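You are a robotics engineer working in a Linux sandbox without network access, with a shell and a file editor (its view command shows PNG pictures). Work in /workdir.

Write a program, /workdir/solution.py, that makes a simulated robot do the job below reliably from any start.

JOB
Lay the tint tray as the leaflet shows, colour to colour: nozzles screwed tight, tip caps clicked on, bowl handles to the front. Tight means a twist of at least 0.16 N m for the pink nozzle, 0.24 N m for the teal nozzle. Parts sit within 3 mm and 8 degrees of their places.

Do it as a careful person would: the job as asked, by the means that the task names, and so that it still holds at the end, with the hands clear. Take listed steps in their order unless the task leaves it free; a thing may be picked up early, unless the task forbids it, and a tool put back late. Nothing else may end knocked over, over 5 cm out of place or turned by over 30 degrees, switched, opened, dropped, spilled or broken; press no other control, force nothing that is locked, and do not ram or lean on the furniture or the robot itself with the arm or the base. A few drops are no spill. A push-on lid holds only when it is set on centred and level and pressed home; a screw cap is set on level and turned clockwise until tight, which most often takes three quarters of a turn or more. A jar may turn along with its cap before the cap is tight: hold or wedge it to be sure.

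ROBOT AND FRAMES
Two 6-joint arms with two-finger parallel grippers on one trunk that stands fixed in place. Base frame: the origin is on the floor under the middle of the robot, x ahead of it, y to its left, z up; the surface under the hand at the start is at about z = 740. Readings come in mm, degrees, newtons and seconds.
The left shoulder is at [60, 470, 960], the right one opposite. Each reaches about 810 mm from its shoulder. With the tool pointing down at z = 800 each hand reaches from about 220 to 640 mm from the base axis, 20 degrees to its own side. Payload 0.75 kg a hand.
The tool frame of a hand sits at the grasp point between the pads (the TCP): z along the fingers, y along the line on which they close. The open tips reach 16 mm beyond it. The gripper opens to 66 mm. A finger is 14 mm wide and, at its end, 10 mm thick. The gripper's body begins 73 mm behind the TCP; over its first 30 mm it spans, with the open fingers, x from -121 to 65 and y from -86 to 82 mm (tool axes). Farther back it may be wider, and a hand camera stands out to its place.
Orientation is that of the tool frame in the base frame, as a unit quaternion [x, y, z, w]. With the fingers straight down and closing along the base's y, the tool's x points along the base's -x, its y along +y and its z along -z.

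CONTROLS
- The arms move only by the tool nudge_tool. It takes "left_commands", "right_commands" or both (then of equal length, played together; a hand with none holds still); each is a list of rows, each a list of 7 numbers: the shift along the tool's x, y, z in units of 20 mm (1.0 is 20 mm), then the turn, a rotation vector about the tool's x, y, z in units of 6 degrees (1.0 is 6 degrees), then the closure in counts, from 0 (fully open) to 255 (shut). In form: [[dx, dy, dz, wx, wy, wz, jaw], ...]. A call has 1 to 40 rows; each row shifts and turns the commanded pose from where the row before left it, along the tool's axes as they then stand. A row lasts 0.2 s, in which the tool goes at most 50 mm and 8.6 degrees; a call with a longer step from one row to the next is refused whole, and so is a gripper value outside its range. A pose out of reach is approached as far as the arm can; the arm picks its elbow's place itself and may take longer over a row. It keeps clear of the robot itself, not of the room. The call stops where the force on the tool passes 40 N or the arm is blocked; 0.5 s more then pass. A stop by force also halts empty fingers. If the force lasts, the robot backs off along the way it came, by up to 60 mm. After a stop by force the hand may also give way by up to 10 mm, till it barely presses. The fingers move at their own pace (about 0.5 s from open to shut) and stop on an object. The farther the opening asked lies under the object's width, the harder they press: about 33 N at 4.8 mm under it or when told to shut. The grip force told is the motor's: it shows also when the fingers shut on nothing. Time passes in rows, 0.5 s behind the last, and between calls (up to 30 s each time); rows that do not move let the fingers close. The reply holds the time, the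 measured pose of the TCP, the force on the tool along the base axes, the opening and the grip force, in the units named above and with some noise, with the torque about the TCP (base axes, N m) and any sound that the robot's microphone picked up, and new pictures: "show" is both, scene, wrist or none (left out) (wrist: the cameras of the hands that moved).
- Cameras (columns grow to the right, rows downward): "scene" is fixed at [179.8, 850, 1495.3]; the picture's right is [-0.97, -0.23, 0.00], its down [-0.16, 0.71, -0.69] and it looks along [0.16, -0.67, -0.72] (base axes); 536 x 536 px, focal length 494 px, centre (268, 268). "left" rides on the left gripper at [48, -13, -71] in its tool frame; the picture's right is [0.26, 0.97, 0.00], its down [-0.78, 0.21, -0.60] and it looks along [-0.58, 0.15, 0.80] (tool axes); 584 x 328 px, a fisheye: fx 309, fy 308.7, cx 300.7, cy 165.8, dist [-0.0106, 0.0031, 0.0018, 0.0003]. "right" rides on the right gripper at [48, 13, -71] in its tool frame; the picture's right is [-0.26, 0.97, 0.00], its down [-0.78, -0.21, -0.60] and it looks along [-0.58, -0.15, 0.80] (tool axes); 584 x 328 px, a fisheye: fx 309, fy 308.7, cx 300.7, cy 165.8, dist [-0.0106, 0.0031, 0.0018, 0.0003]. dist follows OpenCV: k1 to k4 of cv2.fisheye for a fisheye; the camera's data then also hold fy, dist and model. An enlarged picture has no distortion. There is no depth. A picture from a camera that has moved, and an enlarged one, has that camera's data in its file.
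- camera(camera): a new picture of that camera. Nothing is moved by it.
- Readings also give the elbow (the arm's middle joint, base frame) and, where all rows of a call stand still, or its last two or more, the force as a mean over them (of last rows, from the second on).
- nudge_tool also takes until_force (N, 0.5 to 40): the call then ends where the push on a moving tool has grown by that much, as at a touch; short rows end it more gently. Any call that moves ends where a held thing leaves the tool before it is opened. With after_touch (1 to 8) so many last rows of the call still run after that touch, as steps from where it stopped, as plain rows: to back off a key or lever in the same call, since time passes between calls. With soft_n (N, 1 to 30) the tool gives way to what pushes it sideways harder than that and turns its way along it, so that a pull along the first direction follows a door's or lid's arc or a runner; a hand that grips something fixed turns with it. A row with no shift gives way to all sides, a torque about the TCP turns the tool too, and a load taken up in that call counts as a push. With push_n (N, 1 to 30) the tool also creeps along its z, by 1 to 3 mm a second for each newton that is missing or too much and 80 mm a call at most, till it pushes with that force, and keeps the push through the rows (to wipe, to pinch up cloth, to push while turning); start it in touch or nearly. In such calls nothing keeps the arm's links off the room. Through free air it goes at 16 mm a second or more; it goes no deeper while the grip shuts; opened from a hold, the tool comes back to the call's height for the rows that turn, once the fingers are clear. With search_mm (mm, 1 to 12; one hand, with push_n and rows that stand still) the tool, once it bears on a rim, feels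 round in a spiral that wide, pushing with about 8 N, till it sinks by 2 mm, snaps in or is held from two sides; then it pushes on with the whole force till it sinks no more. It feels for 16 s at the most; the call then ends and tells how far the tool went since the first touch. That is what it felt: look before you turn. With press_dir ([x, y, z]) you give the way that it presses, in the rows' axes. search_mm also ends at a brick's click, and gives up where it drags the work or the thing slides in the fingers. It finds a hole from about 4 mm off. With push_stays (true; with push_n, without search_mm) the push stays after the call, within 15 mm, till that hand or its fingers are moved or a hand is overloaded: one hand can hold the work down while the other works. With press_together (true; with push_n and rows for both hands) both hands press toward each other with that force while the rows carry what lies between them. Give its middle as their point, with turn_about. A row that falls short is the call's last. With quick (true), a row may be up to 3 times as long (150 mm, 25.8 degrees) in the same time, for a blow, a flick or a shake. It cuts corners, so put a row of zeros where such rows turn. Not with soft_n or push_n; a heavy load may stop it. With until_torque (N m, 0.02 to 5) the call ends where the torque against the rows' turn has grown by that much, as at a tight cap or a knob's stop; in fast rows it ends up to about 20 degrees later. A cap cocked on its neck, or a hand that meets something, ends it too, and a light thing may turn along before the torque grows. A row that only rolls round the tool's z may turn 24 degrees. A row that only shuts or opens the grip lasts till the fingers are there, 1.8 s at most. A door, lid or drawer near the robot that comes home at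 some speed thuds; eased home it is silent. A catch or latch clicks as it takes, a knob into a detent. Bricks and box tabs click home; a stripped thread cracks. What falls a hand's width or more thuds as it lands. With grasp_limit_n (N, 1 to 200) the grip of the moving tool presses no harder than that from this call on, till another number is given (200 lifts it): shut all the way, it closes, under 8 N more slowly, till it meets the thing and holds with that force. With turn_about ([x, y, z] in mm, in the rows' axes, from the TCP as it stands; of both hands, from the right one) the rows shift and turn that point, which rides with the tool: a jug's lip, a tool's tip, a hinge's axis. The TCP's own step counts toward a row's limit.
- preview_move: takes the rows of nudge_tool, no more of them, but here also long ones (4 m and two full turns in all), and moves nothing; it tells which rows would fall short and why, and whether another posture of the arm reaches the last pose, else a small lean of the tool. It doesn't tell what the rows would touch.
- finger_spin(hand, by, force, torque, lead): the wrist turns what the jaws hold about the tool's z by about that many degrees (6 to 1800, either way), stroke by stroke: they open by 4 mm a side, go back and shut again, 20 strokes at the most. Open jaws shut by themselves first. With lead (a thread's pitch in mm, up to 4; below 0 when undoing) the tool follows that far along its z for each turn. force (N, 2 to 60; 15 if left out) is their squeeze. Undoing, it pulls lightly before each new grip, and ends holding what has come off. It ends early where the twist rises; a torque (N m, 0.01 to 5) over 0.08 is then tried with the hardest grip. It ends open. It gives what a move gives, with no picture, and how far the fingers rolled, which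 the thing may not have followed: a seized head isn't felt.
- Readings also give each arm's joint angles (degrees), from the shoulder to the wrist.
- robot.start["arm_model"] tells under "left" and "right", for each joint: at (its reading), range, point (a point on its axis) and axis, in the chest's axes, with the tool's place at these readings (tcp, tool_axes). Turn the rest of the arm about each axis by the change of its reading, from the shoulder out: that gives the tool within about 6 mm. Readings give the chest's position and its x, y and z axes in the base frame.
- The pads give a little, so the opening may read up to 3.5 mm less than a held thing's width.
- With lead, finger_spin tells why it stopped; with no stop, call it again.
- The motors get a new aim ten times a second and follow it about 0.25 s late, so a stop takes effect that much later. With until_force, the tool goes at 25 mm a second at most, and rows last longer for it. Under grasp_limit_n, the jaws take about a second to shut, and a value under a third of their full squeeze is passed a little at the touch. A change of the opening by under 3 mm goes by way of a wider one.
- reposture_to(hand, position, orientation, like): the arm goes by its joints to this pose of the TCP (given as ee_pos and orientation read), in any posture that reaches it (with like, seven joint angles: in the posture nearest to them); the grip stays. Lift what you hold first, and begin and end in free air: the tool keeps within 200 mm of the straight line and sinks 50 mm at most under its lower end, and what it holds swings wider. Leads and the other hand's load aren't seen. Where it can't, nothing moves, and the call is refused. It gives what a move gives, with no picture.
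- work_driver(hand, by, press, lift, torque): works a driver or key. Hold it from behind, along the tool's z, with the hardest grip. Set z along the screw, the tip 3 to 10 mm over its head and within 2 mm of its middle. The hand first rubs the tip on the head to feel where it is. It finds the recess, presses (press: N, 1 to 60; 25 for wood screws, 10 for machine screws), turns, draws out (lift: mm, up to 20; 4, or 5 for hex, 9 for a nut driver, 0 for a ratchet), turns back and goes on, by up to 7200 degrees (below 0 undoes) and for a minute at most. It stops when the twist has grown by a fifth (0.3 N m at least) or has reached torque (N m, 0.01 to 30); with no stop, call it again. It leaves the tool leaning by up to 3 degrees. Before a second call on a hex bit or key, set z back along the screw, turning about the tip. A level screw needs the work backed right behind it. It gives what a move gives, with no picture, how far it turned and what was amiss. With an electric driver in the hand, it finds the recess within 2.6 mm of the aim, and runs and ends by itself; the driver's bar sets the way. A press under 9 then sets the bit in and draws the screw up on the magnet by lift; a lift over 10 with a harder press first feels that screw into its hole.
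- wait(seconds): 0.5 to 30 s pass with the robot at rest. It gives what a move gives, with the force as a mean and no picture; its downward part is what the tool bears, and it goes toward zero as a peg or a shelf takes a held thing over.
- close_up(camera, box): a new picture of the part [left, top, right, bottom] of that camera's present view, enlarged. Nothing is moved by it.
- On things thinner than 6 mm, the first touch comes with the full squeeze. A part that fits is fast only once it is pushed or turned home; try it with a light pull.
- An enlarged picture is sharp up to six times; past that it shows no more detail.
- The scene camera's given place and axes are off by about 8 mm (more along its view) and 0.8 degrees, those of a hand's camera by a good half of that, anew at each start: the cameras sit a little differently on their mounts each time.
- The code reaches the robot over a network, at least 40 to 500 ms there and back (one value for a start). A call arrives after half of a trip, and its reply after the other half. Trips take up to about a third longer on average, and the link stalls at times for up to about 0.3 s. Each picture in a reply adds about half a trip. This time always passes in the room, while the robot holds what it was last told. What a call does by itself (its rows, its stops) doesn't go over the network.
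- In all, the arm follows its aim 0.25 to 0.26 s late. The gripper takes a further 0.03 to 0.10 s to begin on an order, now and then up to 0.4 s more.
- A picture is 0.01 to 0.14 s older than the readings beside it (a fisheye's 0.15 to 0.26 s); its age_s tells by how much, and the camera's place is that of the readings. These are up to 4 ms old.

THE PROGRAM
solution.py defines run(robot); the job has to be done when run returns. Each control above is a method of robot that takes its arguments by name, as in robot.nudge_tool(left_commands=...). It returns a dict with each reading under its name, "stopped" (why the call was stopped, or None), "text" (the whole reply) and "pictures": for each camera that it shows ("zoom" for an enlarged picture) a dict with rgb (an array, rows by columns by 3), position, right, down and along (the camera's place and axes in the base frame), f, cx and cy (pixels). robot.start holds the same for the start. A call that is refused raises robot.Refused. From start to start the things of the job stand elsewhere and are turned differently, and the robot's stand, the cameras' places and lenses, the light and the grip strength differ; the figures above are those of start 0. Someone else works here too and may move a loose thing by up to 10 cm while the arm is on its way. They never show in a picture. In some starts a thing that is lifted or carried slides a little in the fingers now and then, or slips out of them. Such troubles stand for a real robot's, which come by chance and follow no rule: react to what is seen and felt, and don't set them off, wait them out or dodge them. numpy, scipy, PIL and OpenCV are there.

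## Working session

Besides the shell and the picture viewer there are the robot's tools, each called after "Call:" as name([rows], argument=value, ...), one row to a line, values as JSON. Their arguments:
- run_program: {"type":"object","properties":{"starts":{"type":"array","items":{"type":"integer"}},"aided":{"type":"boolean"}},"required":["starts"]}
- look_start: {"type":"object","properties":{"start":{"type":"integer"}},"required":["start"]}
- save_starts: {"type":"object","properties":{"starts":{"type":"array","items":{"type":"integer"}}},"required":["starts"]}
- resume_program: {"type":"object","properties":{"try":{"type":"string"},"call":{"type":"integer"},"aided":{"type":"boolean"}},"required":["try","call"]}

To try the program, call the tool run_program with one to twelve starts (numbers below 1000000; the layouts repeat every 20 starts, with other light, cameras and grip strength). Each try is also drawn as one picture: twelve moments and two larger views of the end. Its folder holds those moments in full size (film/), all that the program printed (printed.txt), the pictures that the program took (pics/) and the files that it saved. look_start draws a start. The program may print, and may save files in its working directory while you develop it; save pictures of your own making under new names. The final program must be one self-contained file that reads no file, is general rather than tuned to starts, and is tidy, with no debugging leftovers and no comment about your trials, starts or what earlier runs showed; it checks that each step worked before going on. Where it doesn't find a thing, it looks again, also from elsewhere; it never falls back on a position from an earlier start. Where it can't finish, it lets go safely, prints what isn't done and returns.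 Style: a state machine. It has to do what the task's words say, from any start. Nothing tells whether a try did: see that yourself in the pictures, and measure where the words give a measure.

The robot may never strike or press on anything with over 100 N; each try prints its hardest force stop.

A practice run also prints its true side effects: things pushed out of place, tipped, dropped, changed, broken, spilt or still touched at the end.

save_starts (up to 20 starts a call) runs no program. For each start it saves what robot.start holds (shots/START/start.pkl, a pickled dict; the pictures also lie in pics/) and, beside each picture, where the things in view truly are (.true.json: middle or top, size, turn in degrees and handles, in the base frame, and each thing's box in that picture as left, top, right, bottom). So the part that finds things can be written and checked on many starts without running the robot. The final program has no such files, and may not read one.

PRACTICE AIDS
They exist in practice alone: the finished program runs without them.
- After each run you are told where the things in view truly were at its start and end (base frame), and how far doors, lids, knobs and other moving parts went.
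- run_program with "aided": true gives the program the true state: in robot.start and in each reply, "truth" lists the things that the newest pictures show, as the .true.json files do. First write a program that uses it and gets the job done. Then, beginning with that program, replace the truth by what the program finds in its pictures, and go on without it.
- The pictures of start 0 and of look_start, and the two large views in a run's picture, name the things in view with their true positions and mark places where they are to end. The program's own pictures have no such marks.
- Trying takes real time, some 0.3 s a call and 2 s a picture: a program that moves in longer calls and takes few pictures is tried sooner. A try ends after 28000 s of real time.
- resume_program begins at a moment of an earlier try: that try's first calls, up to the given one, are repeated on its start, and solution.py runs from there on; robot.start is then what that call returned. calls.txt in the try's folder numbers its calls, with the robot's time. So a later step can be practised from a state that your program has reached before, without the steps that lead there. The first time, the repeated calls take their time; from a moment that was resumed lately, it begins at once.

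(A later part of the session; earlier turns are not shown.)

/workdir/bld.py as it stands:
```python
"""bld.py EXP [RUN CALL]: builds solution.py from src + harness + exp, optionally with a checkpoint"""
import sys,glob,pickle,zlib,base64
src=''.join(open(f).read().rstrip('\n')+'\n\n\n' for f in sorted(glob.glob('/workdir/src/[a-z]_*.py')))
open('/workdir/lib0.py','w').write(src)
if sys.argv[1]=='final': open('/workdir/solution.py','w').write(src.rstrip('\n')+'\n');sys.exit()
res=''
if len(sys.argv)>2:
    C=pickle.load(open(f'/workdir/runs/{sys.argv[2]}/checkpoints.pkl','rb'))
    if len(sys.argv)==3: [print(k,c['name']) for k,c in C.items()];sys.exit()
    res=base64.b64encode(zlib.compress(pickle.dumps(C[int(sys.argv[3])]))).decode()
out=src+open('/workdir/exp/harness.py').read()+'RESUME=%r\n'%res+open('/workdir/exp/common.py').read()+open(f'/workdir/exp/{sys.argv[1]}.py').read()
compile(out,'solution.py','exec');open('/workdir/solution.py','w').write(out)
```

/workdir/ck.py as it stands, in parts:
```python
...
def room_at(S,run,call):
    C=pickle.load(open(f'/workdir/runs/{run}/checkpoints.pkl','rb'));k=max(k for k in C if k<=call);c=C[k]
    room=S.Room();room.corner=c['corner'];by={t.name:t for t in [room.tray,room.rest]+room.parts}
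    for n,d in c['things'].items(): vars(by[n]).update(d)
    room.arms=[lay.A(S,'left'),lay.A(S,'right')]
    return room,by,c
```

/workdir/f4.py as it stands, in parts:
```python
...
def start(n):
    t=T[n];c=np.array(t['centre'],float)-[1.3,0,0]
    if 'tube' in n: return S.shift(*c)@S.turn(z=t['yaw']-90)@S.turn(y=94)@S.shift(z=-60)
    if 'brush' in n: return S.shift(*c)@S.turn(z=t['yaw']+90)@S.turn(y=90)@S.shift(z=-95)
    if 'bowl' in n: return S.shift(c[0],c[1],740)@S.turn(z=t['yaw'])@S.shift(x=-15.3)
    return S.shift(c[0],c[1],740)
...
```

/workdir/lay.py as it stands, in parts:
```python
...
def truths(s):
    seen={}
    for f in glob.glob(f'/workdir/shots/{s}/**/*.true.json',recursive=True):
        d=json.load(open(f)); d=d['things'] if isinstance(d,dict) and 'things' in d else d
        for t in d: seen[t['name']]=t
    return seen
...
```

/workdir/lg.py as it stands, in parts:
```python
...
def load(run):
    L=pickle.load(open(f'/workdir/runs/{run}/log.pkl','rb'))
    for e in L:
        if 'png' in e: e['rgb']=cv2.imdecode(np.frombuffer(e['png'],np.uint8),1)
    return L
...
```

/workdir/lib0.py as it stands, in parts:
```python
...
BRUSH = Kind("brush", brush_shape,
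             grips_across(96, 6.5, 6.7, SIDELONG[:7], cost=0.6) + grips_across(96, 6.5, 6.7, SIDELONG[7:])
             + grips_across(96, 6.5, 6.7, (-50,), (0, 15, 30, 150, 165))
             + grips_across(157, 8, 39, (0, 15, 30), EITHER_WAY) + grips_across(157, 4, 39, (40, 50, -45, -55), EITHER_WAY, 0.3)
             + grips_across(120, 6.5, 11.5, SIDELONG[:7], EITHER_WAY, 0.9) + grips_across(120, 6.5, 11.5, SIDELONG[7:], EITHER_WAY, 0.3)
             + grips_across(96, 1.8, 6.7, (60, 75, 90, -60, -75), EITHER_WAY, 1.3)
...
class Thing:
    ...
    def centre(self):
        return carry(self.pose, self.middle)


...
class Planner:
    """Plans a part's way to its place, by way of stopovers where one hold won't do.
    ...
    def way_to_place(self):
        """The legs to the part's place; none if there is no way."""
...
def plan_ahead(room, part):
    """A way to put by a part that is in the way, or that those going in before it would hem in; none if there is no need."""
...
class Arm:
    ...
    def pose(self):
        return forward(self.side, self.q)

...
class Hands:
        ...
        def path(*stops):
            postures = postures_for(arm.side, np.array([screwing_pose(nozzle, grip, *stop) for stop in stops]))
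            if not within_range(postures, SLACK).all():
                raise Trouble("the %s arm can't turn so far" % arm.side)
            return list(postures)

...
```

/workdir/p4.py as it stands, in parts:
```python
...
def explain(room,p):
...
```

```bash
cd /workdir; cat exp/harness.py exp/common.py exp/z3.py; cat p4.py ck.py ov.py nt.sh rg.sh st.py; ls runs/036_start60 runs/036_start44; ls runs/036_start44/pics | wc -l
```

```text
# ================================================================ DEV HARNESS
import sys, pickle, time, base64, zlib, traceback, builtins
np.set_printoptions(precision=2,suppress=True,linewidth=190)
LOG=[];DEV=dict(calls=0,truth={},t=0.0,checkpoints={},cpu=time.process_time())
NOTES=[]
def note(*a): NOTES.append(' '.join(['[%d %.0fs]'%(DEV['calls'],DEV['t'])]+[('%.2f'%v if isinstance(v,(float,np.floating)) else str(v)) for v in a]))
class Logged:
    def __init__(s,robot):
        s.r=robot;s.Refused=robot.Refused;s.start=dict(robot.start);s._truth(robot.start)
    def _truth(s,r):
        if r.get('truth'):
            for t in r['truth']: DEV['truth'][t['name']]=dict(t,call=DEV['calls'])
    def __getattr__(s,name):
        def call(**k):
            DEV['calls']+=1
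            r=getattr(s.r,name)(**k);s._truth(r);DEV['t']=r.get('time_s',DEV['t'])
            e=dict(tag='call',n=DEV['calls'],name=name,args={a:b for a,b in k.items() if 'commands' not in a},reply={a:b for a,b in r.items() if a not in('pictures','truth','text')})
            extra=[l for l in r['text'].split('\n') if l.strip() and not l.startswith(('left_','right_','time_s','chest','stops so far')) and 'joints allow a turn' not in l and name!='close_up']
            if extra: e['extra']=extra;note('   text:',' | '.join(extra)[:400])
            LOG.append(e);return r
        return call
TN={'bottle':'banded bottle','tube':'tint tube','brush':'colour brush','bowl':'colour bowl','nozzle':'nozzle','tip cap':'tip cap'}
def tname(p): return p.name[:5]+TN[p.kind.name] if p.kind else {'tray':'tint tray'}.get(p.name,p.name)
def tpose(n,t):
    c=np.array(t['centre'],float)
    if 'tube' in n: return shift(*c)@turn(z=t['yaw']-90)@turn(y=95)@shift(z=-60)
    if 'colour brush' in n: return shift(c[0],c[1],753.5)@turn(z=t['yaw']+(90 if 'pink' in n else -90))@turn(y=90)@shift(z=-95)
    if 'bowl' in n: return shift(c[0],c[1],740)@turn(z=t['yaw'])@shift(x=-14.5)
    if 'tray' in n or 'rest' in n: return shift(c[0],c[1],740)@turn(z=t['yaw']+90)
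    return shift(c[0],c[1],740)
def versus(thing,pose=None):
    t=DEV['truth'].get(tname(thing))
    if not t or DEV['calls']-t['call']>0 or thing.pose is None: return ''
    pose=thing.pose if pose is None else pose
    mid=carry(pose,thing.middle if thing.name!='tray' else [0,0,26])
    return 'err %s tilt true %s mine %.1f'%(mid-np.array(t['centre']),t.get('tilt'),angle_between(pose[:3,2],UP))
_look=Arm.look
def look(s,*a,**k):
    v=_look(s,*a,**k);v.n=DEV['calls']
    LOG.append(dict(tag='view',n=v.n,side=s.side,png=cv2.imencode('.png',v.rgb)[1].tobytes(),pose=v.pose.copy(),f=v.focal[0],c=v.centre,state=state(s.room),truth={n:t for n,t in DEV['truth'].items() if t['call']==v.n}));return v
Arm.look=look
_over=Sight.overlook
def overlook(s,*a,**k):
    v=_over(s,*a,**k);v.n=DEV['calls']
    LOG.append(dict(tag='view',n=v.n,side='scene',png=cv2.imencode('.png',v.rgb)[1].tobytes(),pose=v.pose.copy(),f=v.focal[0],c=v.centre,state=state(s.room),truth={n:t for n,t in DEV['truth'].items() if t['call']==v.n}));return v
Sight.overlook=overlook
_refit=Sight.refit;_fit=Sight.fit
def fit(s,thing,views,*a,**k):
    DEV['fit']=f=_fit(s,thing,views,*a,**k);LOG.append(dict(tag='fit',name=thing.name,views=[getattr(v,'n',None) for v in views],before=thing.pose.copy(),pose=f.pose,count=f.count,support=f.support));return f
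def refit(s,thing,views,*a,**k):
    b=thing.pose.copy();r=_refit(s,thing,views,*a,**k);f=DEV['fit']
    note('  fit',thing.name,'OK' if r.good else 'DENIED' if r.denied else 'weak','n',f.found,'sup %.2f'%f.support,'moved',carry(f.pose,thing.middle)-carry(b,thing.middle),'%.1fdeg'%norm(turn_of(f.pose@invert(b))),'doubt %.1f'%f.doubt_at([0,0,0]),versus(thing));return r
Sight.fit=fit;Sight.refit=refit
_send=Arm.send
def send(s,goals,**k):
    try: _send(s,goals,**k)
    finally: LOG.append(dict(tag='send',n=DEV['calls'],side=s.side,rows=len(goals),aimed=s.aimed.copy(),angles=s.angles.copy(),edge=usual_lag(s.side,s.q)+s.trim,pose=s.pose.copy(),gap=s.gap,by=sys._getframe(2).f_code.co_name))
Arm.send=send
PLAINTYPES=(int,float,bool,str,type(None),np.ndarray,np.floating,np.bool_)
def state(room):
    plain=lambda o,skip:{k:(v.copy() if isinstance(v,np.ndarray) else v) for k,v in vars(o).items() if isinstance(v,PLAINTYPES) and k not in skip}
    return dict(corner=room.corner,things={t.name:plain(t,('skin','middle','kind')) for t in [room.tray,room.rest]+room.parts},
        arms={a.side:dict(plain(a,('load',)),load=a.load and a.load.name) for a in room.arms})
def checkpoint(job,name):
    name+=' '+str(job.part and job.part.name)
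    DEV['checkpoints'][DEV['calls']]=dict(state(job.room),name=name,lens=DEV['lens'],truth=dict(DEV['truth']),calls=DEV['calls'],tours=job.scout.tours,part=job.part and job.part.name,unweighed=[p.name for p in job.unweighed])
def restore(job,c):
    room=job.room;room.corner=c['corner'];by={t.name:t for t in [room.tray,room.rest]+room.parts}
    for n,d in c['things'].items(): vars(by[n]).update(d)
    for a in room.arms:
        vars(a).update(c['arms'][a.side]);a.load=a.load and by[a.load]
    job.scout.tours=c['tours'];job.part=by.get(c['part']);job.ready=True;job.unweighed=[by[n] for n in c['unweighed']]
def harness(robot,work):
    c=pickle.loads(zlib.decompress(base64.b64decode(RESUME))) if RESUME else None
    r=Logged(robot)
    if c:
        DEV['calls']=c['calls'];DEV['truth']=dict(c['truth']);r.start=dict(c['arms']['left']['reply0'],pictures=c['lens']) if 0 else dict(r.start,pictures=c['lens'])
        if 'left_ee_pos' not in r.start: r.start=dict(r.wait(seconds=0.5),pictures=c['lens'])
    DEV['lens']={s:dict(p,rgb=np.zeros_like(p['rgb'])) for s,p in r.start['pictures'].items()}
    try: work(r,c)
    except Exception as e: note(traceback.format_exc());print('CRASH',repr(e)[:200])
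    finally:
        note('END cpu %.0f'%(time.process_time()-DEV['cpu']));open('notes.txt','w').write('\n'.join(NOTES)+'\n');pickle.dump(LOG,open('log.pkl','wb'));pickle.dump(DEV['checkpoints'],open('checkpoints.pkl','wb'))
def tr(*names):
    return ' | '.join('%s %s yaw %s tilt %s'%(n,DEV['truth'][n]['centre'],DEV['truth'][n].get('yaw'),DEV['truth'][n].get('tilt')) for n in names if n in DEV['truth'] and DEV['truth'][n]['call']==DEV['calls'])
def run(robot): harness(robot,work)
def dev_log(arm,part,*a):
    T=DEV['truth']
    if not T: return
    arm.look(part.points(),60);n,b=T[part.name],T[part.name[:5]+'banded bottle']
    note(*a,'tz %.2f F'%arm.torque[2],arm.force.round(),'noz',n['centre'],n['tilt'],'bot',b['yaw'],b['tilt'],'rel',wrap(n['yaw']-b['yaw']),'tray',T.get('tint tray',{}).get('centre'))

def dev_sweep(arm,part,brush,length):
    if not DEV['truth']: return
    arm.robot.camera(camera='scene');note('swept',length,'tail',brush.pose[:3,3],tr(tname(part),tname(brush)))
def work(robot,c):
    job=Job(robot)
    rng=np.random.default_rng(int(abs(robot.start['left_ee_pos'][0]*10)))
    kinds=list(rng.choice(6,2,replace=False))
    todo={job.room.part(LEAFLET[k],int(rng.choice([1,-1]))).name:rng.uniform(.15,.9) for k in kinds};note('WILL DROP',todo)
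    _follow=Arm.follow
    def follow(s,path,extra=0.0):
        if s.load and s.load.name in todo and sys._getframe(1).f_code.co_name=='travel' and len(path)>6 and job.leg.end.final:
            _follow(s,path[:max(2,int(len(path)*todo.pop(s.load.name)))])
            s.set_fingers(OPEN);s.set_fingers(0.0);s.robot.camera(camera='scene');note('DROPPED',s.load.name,s.load.centre(),tr(tname(s.load)))
            raise Trouble('dropped on purpose')
        _follow(s,path,extra)
    Arm.follow=follow
    job.run(job.get_ready)
import sys,numpy as np,lib0 as S,dbg,ck,lay
def explain(room,p):
    for arm in room.arms:
        res=[];near=[]
        for gi,g in enumerate(p.kind.grips):
            for a in g.angles:
                tool=p.pose@S.turn(z=a)@g.pose
                if tool[2,2]>.1 or abs(tool[2,1])>.65: continue
                Q=S.approach(arm.side,tool,32)
                if np.isnan(Q).any(): continue
                m=np.minimum(Q-S.JOINT_LOW,S.JOINT_HIGH-Q).min(axis=0)
                w=min(dbg.why(S,room,arm,q,round(g.opening),[p]) for q in Q)
                (res if m.min()>0 else near).append((round(float(w[0]),1),w[1],gi,a,'j%d %.0f'%(m.argmin(),m.min())))
        print('  ',arm.side,len(res),*sorted(res)[::-1][:3],'\n      beyond',len(near),*sorted([n for n in near if n[0]>-3],key=lambda n:-float(n[4].split()[1]))[:3])
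if __name__=='__main__':
  for run,call,name in zip(*[iter(sys.argv[1:])]*3):
    room,by,c=ck.room_at(S,run,int(call));p=by[name];st=int(run.split('start')[1])%20
    print('==',run,name,p.centre().round(),p.pose[:3,2].round(2),'corner',room.corner.round(),lay.corner(lay.truths(st)),'tray',room.tray.pose[:2,3].round());explain(room,p)
import pickle,numpy as np,lay
def room_at(S,run,call):
    C=pickle.load(open(f'/workdir/runs/{run}/checkpoints.pkl','rb'));k=max(k for k in C if k<=call);c=C[k]
    room=S.Room();room.corner=c['corner'];by={t.name:t for t in [room.tray,room.rest]+room.parts}
    for n,d in c['things'].items(): vars(by[n]).update(d)
    room.arms=[lay.A(S,'left'),lay.A(S,'right')]
    return room,by,c
"""ov.py OUT SIZE COLS RUN calls... RUN calls...: views with the fitted outlines (negative call: plain)"""
import sys,numpy as np,cv2,lib0 as S
from lg import *
room=S.Room();by={t.name:t for t in [room.tray,room.rest]+room.parts};ims=[];want=[]
for a in sys.argv[4:]:
    if 'start' in a: L=load(a);continue
    n=int(a);want.append(n)
    e=next(e for e in L if e['tag']=='view' and e['n']==abs(n));v=fullview(e,S);im=v.rgb.copy()
    for k,d in e['state']['things'].items(): vars(by[k]).update(d)
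    if n>0:
        for f in L:
            if f['tag']=='fit' and n in f['views']:
                t=by[f['name']];overlay(S,v,f['pose'],t.pieces,im,S.Sight.blockers(type("X",(),dict(room=room)),v,t))
    ims.append(im)
mont(ims,'pics/'+sys.argv[1]+'.png',int(sys.argv[3]),int(sys.argv[2]),want)
#!/bin/bash
# nt.sh RUN [grep pattern]
cut -c1-${W:-210} runs/$1*/notes.txt | sed 's/\.0,/,/g; s/\.0\]/]/g; s/\.00 / /g; s/  */ /g' | grep -E "${2:-.}"
#!/bin/bash
# rg.sh RUN FROM TO [exclude regex]
W=${W:-170} ./nt.sh $1 | awk -F'[][ ]' -v a=$2 -v b=$3 '$2>=a && $2<=b' | grep -vE "${4:-zzz}" | sed "s/np.int64//g; s/ [0-9]*s\]/]/; s/tilt true/tt/; s/doubt/d/; s/^\[//"
import sys,re,glob
for f in sorted(glob.glob(f'runs/{sys.argv[1]}*/notes.txt')):
    out=[];cur=None
    for l in open(f):
        m=re.match(r'\[(\d+) (\d+)s\] *(.*)',l)
        if not m: continue
        n,t,x=int(m[1]),int(m[2]),m[3]
        if x.startswith('PLAN'):
            g=re.search(r"\('(\w)\w+', (\d+), ",x);w=x.split()
            cur=[w[1][0]+w[2][:3]+':'+(g[1]+g[2] if g else 'NONE')+('' if re.search(r"^[^()]*\([^()]*\(?[^()]*\)?[^()]*'F'",x) else '~')+'@%d'%n];out.append(cur)
        elif cur is None: continue
        elif x.startswith('HOP'): cur.append('h%.0f'%float(x.split()[-1]))
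        elif x.startswith('TROUBLE'): cur.append('T%d'%n)
        elif x.startswith('placed') and x.split()[-1]!='0.00': cur.append('%.0f°'%float(x.split()[-1]))
        elif 'twisted' in x: cur.append('w'+x.split()[1]+x.split()[2][0])
    print(f.split('/')[1][4:],' | '.join(' '.join(c) for c in out))
runs/036_start44:
calls.txt
checkpoints.pkl
film
film.png
log.pkl
notes.txt
pics
printed.txt
solution.py

runs/036_start60:
calls.txt
checkpoints.pkl
film
film.png
log.pkl
notes.txt
pics
printed.txt
solution.py
664
```

```bash
cd /workdir; export OMP_NUM_THREADS=1 OPENBLAS_NUM_THREADS=1; python bld.py z1; W=200 ./nt.sh 036_start67 'PLAN|TROUBLE|teal brush' | grep -vE 'fit teal brush OK' | head -60; python p4.py 036_start67 1140 'teal brush'
```

```text
[63 165s] cand teal brush [0.88 0.83 0.8 0.76] sup 0.98 [695.06 110.53 753.96] [-0.08 1. 0. ]
[63 165s] cand teal brush [0.81 0.8 0.78 0.76 0.57] sup 0.73 [696.12 116.06 753.73] [-0.07 1. 0. ]
[63 165s] cand teal brush [0.85 0.82 0.58 0.38 0.28] sup 0.80 [705.42 114.37 744.65] [-0.06 1. -0.01]
[63 165s] cand teal brush [0.9 0.67 0.64 0.29] sup 0.78 [704.9 104.77 745.89] [-0.07 1. 0. ]
[63 165s] cand teal brush [0.61 0.57 0.57 0.5 ] sup 0.66 [695.73 97.75 753.99] [-0.08 1. 0.01]
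[63 165s] find teal brush 0.84 0.89
[63 165s] STATE plan teal brush
[63 165s] STATE choose teal brush
[63 165s] PLAN pink bottle [('right', 3, np.int64(195), 3, 'F')]
[124 273s] PLAN teal bottle [('right', 2, np.int64(255), 2, 'F')]
[145 304s] fit teal brush weak n [9] sup 1 moved [-0.44 -0.36 -0.09] 0.8deg doubt 4.5 err [ 2.44 -5.82 1.57] tilt true 90 mine 89.8
[179 342s] PLAN teal nozzle [('right', 3, np.int64(165), 3.1, 'F')]
[384 656s] PLAN pink nozzle [('right', 5, np.int64(180), 5.7, 'F')]
[408 700s] TROUBLE dropped on purpose
[420 718s] fit teal brush weak n [0 0 0] sup 0 moved [ 0. -0. 0.] 0.0deg doubt 11.0 err [-0.81 -6.55 0.74] tilt true 90 mine 89.9
[420 718s] PLAN pink nozzle [('right', 4, np.int64(210), 6, array([-10., 0., 7.])), ('left', 0, np.int64(195), 2.4, 'F')]
[441 760s] fit teal brush weak n [0] sup 0 moved [ 0. -0. 0.] 0.0deg doubt 11.0 err [-0.81 -6.55 0.74] tilt true 90 mine 89.9
[469 792s] PLAN pink nozzle [('left', 0, np.int64(30), 2.4, 'F')]
[489 832s] fit teal brush weak n [4] sup 1 moved [-0.07 0.43 0.02] 0.4deg doubt 7.0 err [-0.81 -6.55 0.74] tilt true 90 mine 89.9
[625 1048s] PLAN teal tip cap [('right', 4, np.int64(165), 2.7, 'F')]
[683 1146s] PLAN pink tip cap [('right', 1, np.int64(180), 4.5, array([-50., -80., 7.])), ('left', 2, np.int64(300), 2.1, 'F')]
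[752 1233s] PLAN pink tip cap [('left', 2, np.int64(150), 2.2, 'F')]
[778 1277s] TROUBLE dropped on purpose
[789 1296s] PLAN pink tip cap [('left', 4, np.int64(300), 2.8, 'F')]
[837 1357s] PLAN pink tube [('right', 26, np.int64(165), 6.5, array([ 22., -80., 33.])), ('left', 0, np.int64(0), 2.8, 'F')]
[884 1431s] PLAN pink tube [('left', 0, np.int64(0), 2.8, 'F')]
[946 1534s] PLAN teal tube [('right', 20, np.int64(15), 6.4, array([-53., -22., 33.])), ('right', 0, np.int64(0), 2.8, 'F')]
[987 1597s] PLAN teal tube [('right', 0, np.int64(0), 2.8, 'F')]
[1033 1659s] PLAN pink brush [('left', 50, np.int64(15), 7.8, array([ 16., 173., 22.])), ('left', 13, np.int64(180), 2.8, 'F')]
[1076 1734s] PLAN pink brush [('left', 13, np.int64(180), 2.7, 'F')]
[1094 1771s] fit teal brush weak n [0] sup 0 moved [0. 0. 0.] 0.0deg doubt 11.0 err [-1.24 -5.69 0.91] tilt true 90 mine 89.5
[1140 1821s] STATE plan teal brush
[1140 1821s] PLAN teal brush []
[1140 1821s] TROUBLE there is no way to carry the teal brush
[1140 1821s] STATE recover teal brush
[1146 1838s] STATE choose teal brush
[1146 1838s] STATE plan teal brush
[1146 1838s] PLAN teal brush []
[1146 1838s] TROUBLE there is no way to carry the teal brush
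[1146 1838s] STATE recover teal brush
[1152 1852s] STATE choose teal brush
[1152 1852s] PLAN teal bowl [('left', 1, np.int64(315), 2.1, 'F')]
[1200 1920s] PLAN pink bowl [('left', 5, np.int64(75), 2.3, 'F')]
== 036_start67 teal brush [694. 111. 754.] [-0.09  1.    0.01] corner [ 332. -317.] [ 330. -320.] tray [470.  50.]
   left 1 (-22.1, 'wrist-pink brush', 44, 140, 'j1 0') 
      beyond 7 (2.8, 'fingA-table', 43, 150, 'j1 -7') (-0.5, 'fingB-brush rest', 0, 330, 'j1 -8') (-0.0, 'fingA-table', 13, 150, 'j1 -8')
   right 0 
      beyond 0
```

```bash
cd /workdir; ./rg.sh 036_start44 975 1030 'fit .* OK' | head -60
```

```text
975] miss [ 0.17 -0.04 1.96] 31
976] gap 39.40
982] STATE place pink brush
985] text: heard: thud
987] text: taken
987] DROPPED pink brush [ 332.72 305.44 1015.22] pink colour brush [322, 377, 759] yaw 125.0 tilt 100
987] TROUBLE dropped on purpose
987] STATE recover pink brush
999] fit teal tube weak n [0 7 2] sup 0.53 moved [-0.41 0.43 -0.36] 0.3deg d 3.0 err [ 0.65 -2.71 -1.21] tt 0 mine 0.4
999] find pink brush 0.84 0.00
999] find pink brush 0.74 0.00
999] find pink brush 0.66 0.00
999] seated? pink brush 3 0.02
999] cand pink brush [0.83 0.3 ] sup 0.53 [315.96 388.45 757.24] [-0.53 0.85 -0.01]
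999] find pink brush 0.72 0.55
999] STATE choose pink brush
999] STATE search pink brush
1021] find pink brush 0.84 0.00
1021] find pink brush 0.74 0.00
1021] find pink brush 0.66 0.00
1021] cand pink brush [0.65 0.28 0.14] sup 0.20 [301.1 409.06 752.23] [-0.42 0.89 0.18]
1021] cand pink brush [0.46 0.42 0.08 0. ] sup 0.19 [688.05 320.08 750.66] [ 0.8 0.57 -0.17]
1021] cand pink brush [0.45 0.42 0.08 0. ] sup 0.16 [685.62 316.49 752.09] [ 0.82 0.55 -0.15]
1021] find pink brush 0.72 0.35
1027] fit teal bowl weak n [0 0 8] sup 0.73 moved [0.09 0.15 0.03] 0.7deg d 3.1 err [ 2.69 -0.47 -1.17] tt 0 mine 0.4
1027] find pink brush 0.84 0.00
1027] find pink brush 0.74 0.00
1027] find pink brush 0.66 0.00
1027] seated? pink brush 3 0.05
1027] cand pink brush [0.6] sup 0.53 [348.61 330.74 753.55] [-0.57 0.78 -0.25]
1027] find pink brush 0.72 0.52
1027] STATE choose pink brush
1027] STATE search pink brush
```

```bash
cd /workdir; export OMP_NUM_THREADS=1 OPENBLAS_NUM_THREADS=1; cat > /tmp/a.py <<'E'
import sys;sys.path.insert(0,'/workdir')
import numpy as np,lib0 as S,ck,p4,lay
S.note=lambda *a:None
np.set_printoptions(precision=1,suppress=True,linewidth=170)
def show(way): return [(l.arm.side,l.start is None,S.BRUSH.grips.index(l.grip),int(l.angle),round(float(l.cost),1)) for l in way]
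for call in (63,1033):
    room,by,c=ck.room_at(S,'036_start67',call)
    for n in ('teal brush','pink brush'):
        p=by[n];print(call,n,p.centre(),p.pose[:3,2],show(S.Planner(room,p).way_to_place()),'ahead',show(S.plan_ahead(room,p)))
        p4.explain(room,p)
    print('rest',room.rest.centre(),room.rest.pose[:3,0])
for k,v in lay.truths(7).items(): print(k,v['centre'],v.get('yaw'))
E
python /tmp/a.py; cat lay.py | head -40
```

```text
63 teal brush [695.1 110.5 754. ] [-0.1  1.   0. ] [] ahead []
   left 1 (-1.5, 'rail-table', 44, 140, 'j1 1') 
      beyond 8 (2.1, 'fingA-table', 45, 140, 'j1 -2') (2.5, 'fingA-table', 43, 150, 'j1 -5') (-1.2, 'fingB-brush rest', 0, 330, 'j1 -6')
   right 0 
      beyond 0
63 pink brush [639.1 133.8 754.2] [ 0.1 -1.   0. ] [('left', False, 3, 30, 6.5)] ahead []
   left 19 (6.0, 'fingA-table', 52, 0, 'j1 0') (4.1, 'fingA-table', 49, 15, 'j1 0') (3.1, 'fingA-table', 50, 15, 'j1 9') 
      beyond 4 (3.1, 'fingA-table', 4, 15, 'j1 -1') (6.0, 'fingA-table', 51, 0, 'j1 -1') (-0.7, 'bracket-table', 12, 180, 'j1 -8')
   right 0 
      beyond 0
rest [667.  122.1 745. ] [1.  0.1 0. ]
1033 teal brush [697.1 113.5 754.3] [-0.1  1.   0. ] [] ahead []
   left 0 
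      beyond 7 (3.2, 'fingA-table', 43, 150, 'j1 -9') (0.1, 'fingB-table', 0, 330, 'j1 -10') (0.4, 'fingA-table', 13, 150, 'j1 -10')
   right 0 
      beyond 0
1033 pink brush [639.4 136.2 754.9] [ 0.1 -1.  -0. ] [('left', False, 50, 15, 7.8), ('left', False, 13, 180, 2.8)] ahead []
   left 19 (6.9, 'fingA-table', 52, 0, 'j1 1') (3.9, 'rail-tray', 50, 15, 'j1 9') (3.4, 'fingA-table', 52, 15, 'j1 9') 
      beyond 4 (6.9, 'fingA-table', 51, 0, 'j1 -1') (0.4, 'bracket-table', 12, 180, 'j1 -7') (5.0, 'rail-pink tube', 6, 0, 'j1 -8')
   right 0 
      beyond 0
rest [667.  122.1 745. ] [1.  0.1 0. ]
tint tray [472.0, 57.0, 766.0] -87.0
pink colour bowl [640.0, 413.0, 766.0] 13.0
pink banded bottle [666.0, -72.0, 797.0] -38.0
pink tint tube [399.0, -211.0, 750.0] 9.0
pink colour brush [639.0, 143.0, 753.0] -175.0
teal colour bowl [464.0, 338.0, 766.0] 23.0
teal banded bottle [655.0, -227.0, 797.0] 70.0
teal tint tube [471.0, -201.0, 750.0] 0.0
teal colour brush [695.0, 117.0, 753.0] -175.0
pink nozzle [630.0, -143.0, 765.0] -122.0
pink tip cap [517.0, -164.0, 749.0] -4.0
teal nozzle [557.0, -170.0, 765.0] -87.0
teal tip cap [574.0, -217.0, 749.0] 122.0
brush rest [667.0, 130.0, 745.0] -86.0
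import json,glob,numpy as np
def truths(s):
    seen={}
    for f in glob.glob(f'/workdir/shots/{s}/**/*.true.json',recursive=True):
        d=json.load(open(f)); d=d['things'] if isinstance(d,dict) and 'things' in d else d
        for t in d: seen[t['name']]=t
    return seen
NAMES={'bottle':'banded bottle','tube':'tint tube','brush':'colour brush','bowl':'colour bowl','nozzle':'nozzle','tip cap':'tip cap'}
def tname(p): return p.name[:5]+NAMES[p.kind.name]
def tpose(S,n,t):
    c=np.array(t['centre'],float)
    if 'tube' in n: return S.shift(*c)@S.turn(z=t['yaw']-90)@S.turn(y=95)@S.shift(z=-60)
    if 'colour brush' in n: return S.shift(c[0],c[1],753.5)@S.turn(z=t['yaw']+(90 if 'pink' in n else -90))@S.turn(y=90)@S.shift(z=-95)
    if 'bowl' in n: return S.shift(c[0],c[1],740)@S.turn(z=t['yaw'])@S.shift(x=-14.5)
    if 'tray' in n or 'rest' in n: return S.shift(c[0],c[1],740)@S.turn(z=t['yaw']+90)
    return S.shift(c[0],c[1],740)
def corner(T):
    tr=T["tint tray"]["centre"]
    if tr[1]==145: return np.array([230.,-270.])
    for n,t in T.items():
        if 'purple' in n: return np.array(t['centre'][:2])-[200.,860.]
    return np.array([180.+50*np.round((tr[0]-322)/50),np.round((tr[1]-5)/50)*50-370])
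class A:
    def __init__(s,S,side): s.side=side;s.home=s.q=S.posture(side,S.HOMES[side]);s.load=None
def build(S,st):
    T=truths(st);room=S.Room();room.tray.pose=tpose(S,'tray',T['tint tray']);room.corner=corner(T);room.arms=[A(S,'left'),A(S,'right')]
    if 'brush rest' in T: room.rest.pose=tpose(S,'rest',T['brush rest'])
    for p in room.parts:
        if tname(p) in T: p.pose=tpose(S,tname(p),T[tname(p)])
    return room
```

View /workdir/runs/036_start67/film.png

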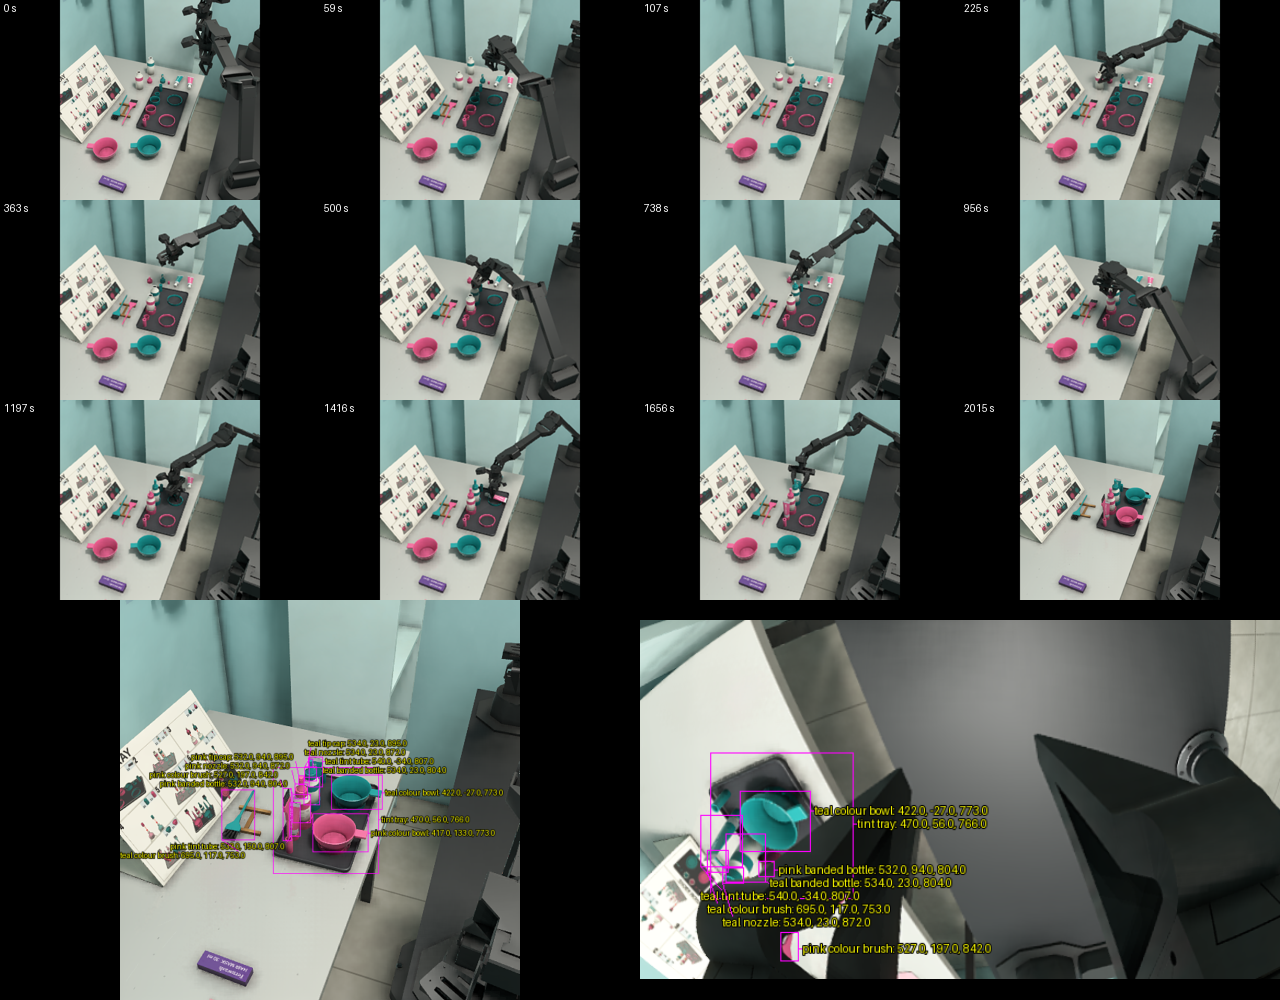

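```bash
cd /workdir; cat src/g_arm.py; python - <<'E'
import pickle
s=pickle.load(open('shots/0/start.pkl','rb'))
print([(j['at'],j['range']) for j in s['arm_model']['left']['joints']] if 'joints' in s['arm_model']['left'] else s['arm_model']['left'])
E
```

```text
# ---------------------------------------------------------------- ways through the room

CRUISE = TABLE + 135.0
SLACK = 3.0
STRETCHED = 50.0


class Trouble(Exception):
    """A step did not work out as it should."""


class NoWay(Trouble):
    """An arm can't get to where it is wanted; it has not moved."""


class Moved(Trouble):
    """A thing is not where it was seen last."""

    def __init__(self, text, thing):
        super().__init__(text)
        self.thing = thing


def stride(a, b):
    """How far apart two poses of the tool are; a degree counts as 5 mm."""
    way = step_of(invert(a) @ b)
    return max(norm(way[:3]), 5.0 * norm(way[3:]))


def joint_line(side, a, b):
    count = int(max(np.abs(b - a) * [9, 10, 8, 5, 5, 5]) / 16) + 1
    return [a + (b - a) * (i + 1) / count for i in range(count)]


def tool_line(side, a, b):
    """The postures along the straight line between two poses; None if one is out of reach."""
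    count = int(stride(a, b) / 12) + 1
    path = postures_for(side, np.array([blend(a, b, i / count) for i in range(count + 1)]))
    return list(path[1:]) if within_range(path, SLACK).all() and np.abs(np.diff(path, axis=0)).max() < 20 else None


def paced(side, path, pace):
    """Postures one row apart along a path, setting off and arriving gently."""
    poses = [forward(side, q) for q in path]
    run = np.cumsum([0.0] + [stride(a, b) + 1e-6 for a, b in zip(poses, poses[1:])])
    marks = [0.0]
    while marks[-1] < run[-1]:
        marks.append(marks[-1] + min(pace, 6 + 0.7 * marks[-1], 4 + 0.4 * (run[-1] - marks[-1])))
    return list(np.stack([np.interp(marks[1:], run, column) for column in np.transpose(path)], axis=1))


class Router:
    """Finds one arm's way: up from between the things, over them, and down again."""

    def __init__(self, room, arm, alone=False):
        self.side, self.space, self.load = arm.side, room.space(arm, alone=alone), arm.load
        self.gap = arm.gap if arm.load else arm.opening
        self.solids = arm.load and Solids(arm.load.pieces, [0.0] * len(arm.load.pieces), arm.load.grip)
        self.points = np.concatenate([one.points for one in (hand_solids(arm.side, OPEN), self.solids) if one])
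        self.level = arm.load is not None and arm.load.kind is BOTTLE and arm.load.pose[2, 2] > 0.9

    def lowest(self, q):
        pose = forward(self.side, q)
        return (self.points @ pose[2, :3]).min() + pose[2, 3]

    def clearance(self, q):
        return self.space.clearance(q, self.gap, self.solids)

    def passes(self, path, margin, height=0.0):
        path = path[len(path) // 2::-1] + path[len(path) // 2 + 1:]
        if self.level and any((forward(self.side, q) @ self.load.grip)[2, 2] < 0.93 for q in path):
            return False
        return all(self.lowest(q) >= height for q in path) and all(self.clearance(q) >= margin for q in path)

    def climb(self, q):
        pose, rise = forward(self.side, q), CRUISE - self.lowest(q)
        inward = unit(np.r_[(SHOULDER[self.side] - pose[:3, 3])[:2], 0.0])
        margin, best = min(self.clearance(q), 12.0) - 1.0, [q]

        def merit(path):
            return self.lowest(path[-1]) - 2.0 * max(0.0, STRETCHED - path[-1][2])

        for slant in (0 * inward, 0.4 * inward, -0.7 * pose[:3, 2], inward, -0.5 * inward, 2 * inward):
            way = UP + slant * [1, 1, 0]
            for share in (1.0, 0.6, 0.3) if rise > 2 else ():
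                path = tool_line(self.side, pose, shift(*way * rise * share) @ pose)
                if path and merit(path) > merit(best) + 5 and self.passes(path, margin):
                    best = [q] + path
        return best

    def stopovers(self, a, b):
        """Postures high over the table by way of which the arm may get from a to b."""
        chance, poses = np.random.default_rng(0), [forward(self.side, q) for q in (a, b)]
        for count in range(1500):
            place = blend(*poses, chance.random())[:3, 3] + (chance.normal(size=3) + [0, 0, 0.5]) * min(30 + count, 150)
            turned = turn(z=chance.uniform(-180, 180)) @ poses[count % 2] if count % 3 else blend(*poses, chance.random())
            q = posture(self.side, frame(turned[:3, :3], place))
            if q is not None:
                yield q

    def cruise(self, a, b):
        margin = min(self.clearance(a), self.clearance(b), 22.0) - 1.0
        height = min(self.lowest(a), self.lowest(b), CRUISE) - 12.0

        def link(a, b):
            lines = (joint_line(self.side, a, b), tool_line(self.side, forward(self.side, a), forward(self.side, b)))
            return next(([a] + line for line in lines if line and self.passes(line, margin, height)), None)

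        direct = link(a, b)
        if direct:
            return [direct]
        outs, ins = [], []
        for via in itertools.islice((q for q in self.stopovers(a, b) if self.passes([q], margin, height)), 120):
            out, back = link(a, via), link(via, b)
            if out and back:
                return [out, back]
            pairs = [(out, other) for other in ins[-4:] if out] + [(other, back) for other in outs[-4:] if back]
            for first, last in pairs:
                middle = link(first[-1], last[0])
                if middle:
                    return [first, middle, last]
            outs, ins = outs + [out] * bool(out), ins + [back] * bool(back)
        raise NoWay("the %s arm finds no free way" % self.side)

    def way(self, start, goal):
        """The paths up and over, and the path down."""
        up, down = self.climb(start), self.climb(goal)[::-1]
        return [up] + self.cruise(up[-1], down[0]), [down]


# ---------------------------------------------------------------- the arms

#                   waist, shoulder, elbow, forearm, wrist, roll
EFFORT = np.array([0.3, 0.6, 0.42, 0.2, 0.2, 0.1])
TRIM_LIMIT = np.array([0.15, 0.5, 0.4, 0.25, 0.3, 0.2])
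STIFFNESS = np.radians([160.0, 250.0, 400.0, 100.0, 100.0, 22.0])
HOMES = {"left": pointing((90, 700, 1080), 60), "right": pointing((60, -190, 1080), 90)}


def usual_lag(side, q):
    """How far from its command friction and weight leave each joint: when it came rising, and when falling."""
    _, wrist, pose = links(side, q)
    reach = norm((wrist + 100 * pose[:3, 2] - SHOULDER[side])[:2]) / 500
    return np.array([[-0.16, 0.68 * reach - 0.38, 0.0, -0.12, -0.15, -0.12], [0.16, 2.45 * reach, 0.75, 0.12, 0.28, 0.12]])


def weighting(axis, across, along):
    """Scales a miss of the tool by its tolerances across and along an axis."""
    lengthwise, weight = np.outer(axis, axis), np.eye(6) * 0.8
    weight[:3, :3] = (np.eye(3) - lengthwise) / across + lengthwise / along
    return weight


class Arm:
    """One arm. Poses and joint angles are true ones: the readings plus the calibrated offsets.

    Friction lets a joint rest anywhere in a band round its command. The edges of that band, the
    usual lags plus a `trim` felt on the way, are added to the commands in advance.
    """

    def __init__(self, robot, side, room):
        self.robot, self.side, self.room = robot, side, room
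        self.lens = View(robot.start["pictures"][side])
        self.offset = np.zeros(6)
        self.trim = np.zeros((2, 6))
        self.sightings = []
        self.opening, self.snaps = OPEN, 0
        self.load, self.hold = None, 0.0
        self.leaving_gap = None
        self.read(robot.start)
        self.given_mount = self.mount = invert(self.reading) @ self.lens.given
        self.command = self.reading
        self.home = posture(side, HOMES[side])

    def read(self, reply):
        side, way = self.side, 1 if self.side == "left" else -1
        self.reading = frame(Rotation.from_quat(reply[side + "_orientation"]).as_matrix(), reply[side + "_ee_pos"])
        self.joints = np.delete(reply[side + "_joint angles"], 2) * [-way, 1, 1, way, 1, way]
        self.gap = reply[side + "_finger_gap"]
        self.force, self.torque = np.array(reply[side + "_contact_force"]), np.array(reply[side + "_ft_torque"])
        self.snaps += "snap" in reply["text"]
        self._stands_at(self.reading)

    def _stands_at(self, reading):
        """Takes the joint angles that best suit both their own coarse readings and that of the tool's pose."""
        rough, weight = forward(self.side, self.joints), np.array([12.0] * 3 + [16.0] * 3)
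        miss = np.r_[reading[:3, 3] - rough[:3, 3], turn_of(reading @ invert(rough))]
        rows = np.r_[jacobian(self.side, self.joints) * weight[:, None], np.eye(6) * 15.0]
        self.angles = self.joints + np.linalg.lstsq(rows, np.r_[miss * weight, np.zeros(6)], rcond=None)[0]
        if self.load:
            self.load.pose = self.pose @ self.load.grip

    @property
    def q(self):
        return self.angles + self.offset

    @property
    def pose(self):
        return forward(self.side, self.q)

    @property
    def aimed(self):
        aimed = postures_for(self.side, self.command)
        return self.aim(self.q, 0.0) if np.isnan(aimed).any() else aimed

    def holds(self):
        """Whether the fingers still have the load between them."""
        return self.load is not None and self.gap > 0.45 * self.hold

    def aim(self, q, push):
        """The command for resting at q, leaning into each joint's friction by `push` (-1 to 1)."""
        rising, falling = usual_lag(self.side, q) + self.trim
        return q - self.offset - (rising + falling) / 2 + (falling - rising) / 2 * push

    def pressure(self, force):
        """What to add to the command for the tool to press with this force."""
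        return jacobian(self.side, self.q)[:3].T @ np.degrees(force) / 1000 / STIFFNESS

    def take_over(self):
        """Gives the arm a command that is known exactly, where it stands."""
        self.command = forward(self.side, self.aim(self.q, 0.0))
        place, turned = self.command[:3, 3], Rotation.from_matrix(self.command[:3, :3]).as_quat()
        with contextlib.suppress(self.robot.Refused):
            self.read(self.robot.reposture_to(hand=self.side, position=place.tolist(), orientation=turned.tolist()))

    def _play(self, goals, options):
        """Plays rows through these commanded poses; returns why they were stopped, if they were.

        The robot takes a row to 0.1 mm and 0.01 degrees.
        """
        rows, poses, pose, fell_short = [], [], self.command, False
        jaw = int(round(np.clip(255 * (1 - self.opening / OPEN), 0, 255)))
        for goal in goals:
            count = int(stride(pose, goal) / 42) + 1
            for target in [blend(pose, goal, (i + 1) / count) for i in range(count)]:
                way = step_of(invert(pose) @ target)
                way = np.r_[way[:3].round(1), way[3:].round(2)]
                rows.append(np.r_[way[:3] / 20, way[3:] / 6].tolist() + [jaw])
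                pose = pose @ step(way)
                poses.append(pose)
        for first in range(0, len(rows), 40):
            reply = self.robot.nudge_tool(**{self.side + "_commands": rows[first:first + 40]}, **options)
            self.command = poses[first:first + 40][-1]
            self.read(reply)
            if reply["stopped"]:
                return reply["stopped"]
            fell_short |= "out of reach" in reply["text"]
        if fell_short:
            self.take_over()
        return None

    def send(self, goals, **options):
        """As _play. A stretched arm takes its own friction for a large force, so it may go on after a stop."""
        for _ in range(4):
            stopped = self._play(goals, options)
            if not stopped:
                return
            self.take_over()
            if self.q[2] > STRETCHED or "force" not in stopped:
                break
            goals = goals[int(np.argmin([stride(self.command, goal) for goal in goals])):]
        raise Trouble("the %s arm was stopped: %s" % (self.side, stopped))

    def drive(self, aims):
        self.send([forward(self.side, aim) for aim in aims])

    def set_fingers(self, opening, **options):
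        self.opening = opening
        self.send([self.command] * 3, **options)

    def relax(self):
        """Takes the command back to where the tool presses on nothing."""
        self.trim *= 0.0
        self.drive([self.aim(self.q, 0.0)] * 2)

    def aims_along(self, path, extra):
        self.trim *= 0.0
        middle, aims = self.aim(self.q, 0.0), []
        push = np.clip((self.aimed - extra - middle) / (self.aim(self.q, 1.0) - middle), -1, 1)
        for q, change in zip(path, np.diff(np.r_[[self.q], path], axis=0)):
            push = np.clip(push + change / 0.12, -1, 1)
            aims.append(self.aim(q, push) + extra)
        return aims + [aims[-1]] * 2

    def follow(self, path, extra=0.0):
        """Moves through the postures in `path`, one row each; `extra` is added to the commands."""
        self.drive(self.aims_along(path, extra))

    def travel(self, goal, watch=None):
        """Goes to this posture, keeping clear of everything; `watch` is called before the way down."""
        over, down = Router(self.room, self).way(self.q, goal)
        for paths, then in ((over, watch), (down, None)) if watch else ((over + down, None),):
            rows = [q for path in paths if len(path) > 1 for q in paced(self.side, path, 38.0)]
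            if rows:
                self.follow(rows)
            if then:
                then()

    def slide(self, goal, pace=15.0, extra=0.0):
        """Goes to this pose along a straight line."""
        path = tool_line(self.side, self.pose, goal)
        if path is None:
            raise Trouble("the %s arm can't reach along its line" % self.side)
        self.follow(paced(self.side, [self.q] + path, pace), extra)

    def miss(self, goal, point):
        return np.r_[carry(goal, point) - carry(self.pose, point), turn_of(goal @ invert(self.pose))]

    def correct(self, goal, point, weight):
        """One step toward the goal, by the joints with little friction and those that need not turn round."""
        before, aimed, miss = self.q, self.aimed, weight @ self.miss(goal, point)
        slope = jacobian(self.side, before)
        slope[:3] += np.cross(np.radians(slope[3:]).T, self.pose[:3, :3] @ point).T
        slack = np.zeros(6)
        for _ in range(3):
            effort = np.diag(EFFORT + 2.5 * slack) / max(1.0, norm(miss) / 6)
            change = np.linalg.lstsq(np.r_[weight @ slope, effort], np.r_[miss, np.zeros(6)], rcond=None)[0]
            slack = np.maximum(slack, np.sign(change) * (self.aim(before, np.sign(change)) - aimed))
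        way = np.sign(change) * (np.abs(change) * np.linalg.norm(weight @ slope, axis=0) > 0.2)
        self.drive([np.where(way == 0, aimed, self.aim(before + change, way))] * 2)
        self.trim += 0.3 * (self.q - before - change) * [way > 0, way < 0]
        self.trim = np.clip(self.trim, -TRIM_LIMIT, TRIM_LIMIT)
        DEV['it'] = DEV.get('it', 0) + 1

    def settle(self, goal, point=(0, 0, 0), axis=UP, across=0.7, along=2.0, tries=8):
        """Works the tool's `point` onto its place at the pose `goal`; returns by how much it still misses."""
        weight = weighting(axis, across, along)
        for _ in range(tries):
            miss = self.miss(goal, point)
            if norm((weight @ miss)[:3]) < 1.0 and norm(miss[3:]) < 1.5:
                break
            self.correct(goal, point, weight)
        return self.miss(goal, point)[:3]

    def steer(self, goal, point=(0, 0, 0), pace=8.0, across=1.2, give=6.0):
        """Goes toward this pose in short, corrected steps, or till it trails them by `give`; returns the way left."""
        start = self.pose
        way = carry(goal, point) - carry(start, point)
        count, axis = int(norm(way) / pace) + 1, unit(way)
        for i in range(count):
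            target = blend(start, goal, (i + 1) / count)
            for _ in range(3):
                self.correct(target, point, weighting(axis, across, 2.0))
                miss = self.miss(target, point)[:3]
                bearing = miss @ axis > 1.5 and axis[2] < -0.9 and self.force[2] > 16.0
                if bearing or norm(np.cross(miss, axis)) < across and miss @ axis < give:
                    break
            if bearing or miss @ axis > give:
                break
        return float(self.miss(goal, point)[:3] @ axis)

    def push(self, force):
        """Lets the robot feel its way along this force till it presses with it."""
        way = self.command[:3, :3].T @ unit(force)
        self._play([self.command] * 10, {"push_n": norm(force), "press_dir": way.tolist()})
        note('pushed', self.force, self.pose[:3, 3])
        self.take_over()

    def press(self, force):
        """Leans on what the tool bears on with about this force, without wandering sideways."""
        extra = self.pressure(force)
        if self._play([forward(self.side, self.aim(self.q, np.clip(extra / 0.3, -1, 1)) + extra)] * 3, {}):
            self.take_over()
        note('pressed', force, self.force, self.pose[:3, 3])

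    def twist(self, path, extra, torque):
        """As follow, but only till the torque against it has grown by so much; tells whether it has."""
        stopped = self._play([forward(self.side, aim) for aim in self.aims_along(path, extra)], {"until_torque": torque})
        if stopped:
            self.take_over()
        return bool(stopped) and "torque" in stopped

    def camera_at(self, pose):
        """The hand camera's plain view as it would stand at this pose of the tool."""
        self.lens.pose = pose @ self.mount
        return self.lens

    def look(self, points, span=120.0, doubt=0.7):
        """An undistorted picture around these points, at least `span` wide there."""
        box = self.camera_at(self.pose).box_around(points, span)
        view = View(self.robot.close_up(camera=self.side, box=box)["pictures"]["zoom"])
        self._stands_at(view.given @ invert(self.given_mount))
        view.pose, view.doubt = self.pose @ self.mount, doubt
        view.fingers = patches(view, self.pose, hand_shape(self.side, self.gap)[:2], 1.5 * view.scale_at(self.pose[:3, 3]))
        return view
{'at': [41.6, 11.95, 0.0, 88.41, -0.04, 80.36, 41.46], 'range': [[-175.0, 175.0], [-104.0, 70.0], [0.0, 0.0], [2.0, 178.0], [-175.0, 175.0], [-105.0, 126.0], [-175.0, 175.0]], 'point': [[60.0, 470.0, -48.0], [60.0, 470.0, 0.0], [60.0, 470.0, 0.0], [150.0, 390.1, 281.2], [297.2, 259.5, 245.2], [370.7, 194.1, 227.2], [369.8, 195.1, 122.5]], 'axis': [[0.0, 0.0, -1.0], [0.6639, 0.7478, 0.0], [0.0, 0.0, 0.0], [0.6639, 0.7478, 0.0], [-0.7356, 0.6531, 0.1798], [0.664, 0.7477, 0.0007], [0.009, -0.0089, 0.9999]], 'slides': [False, False, False, False, False, False, False], 'tcp': [369.0, 195.9, 27.5], 'tool_axes': [[-1.0, 0.0017, 0.0082], [0.0018, 1.0, 0.0089], [-0.0082, 0.0089, -0.9999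]]}
```

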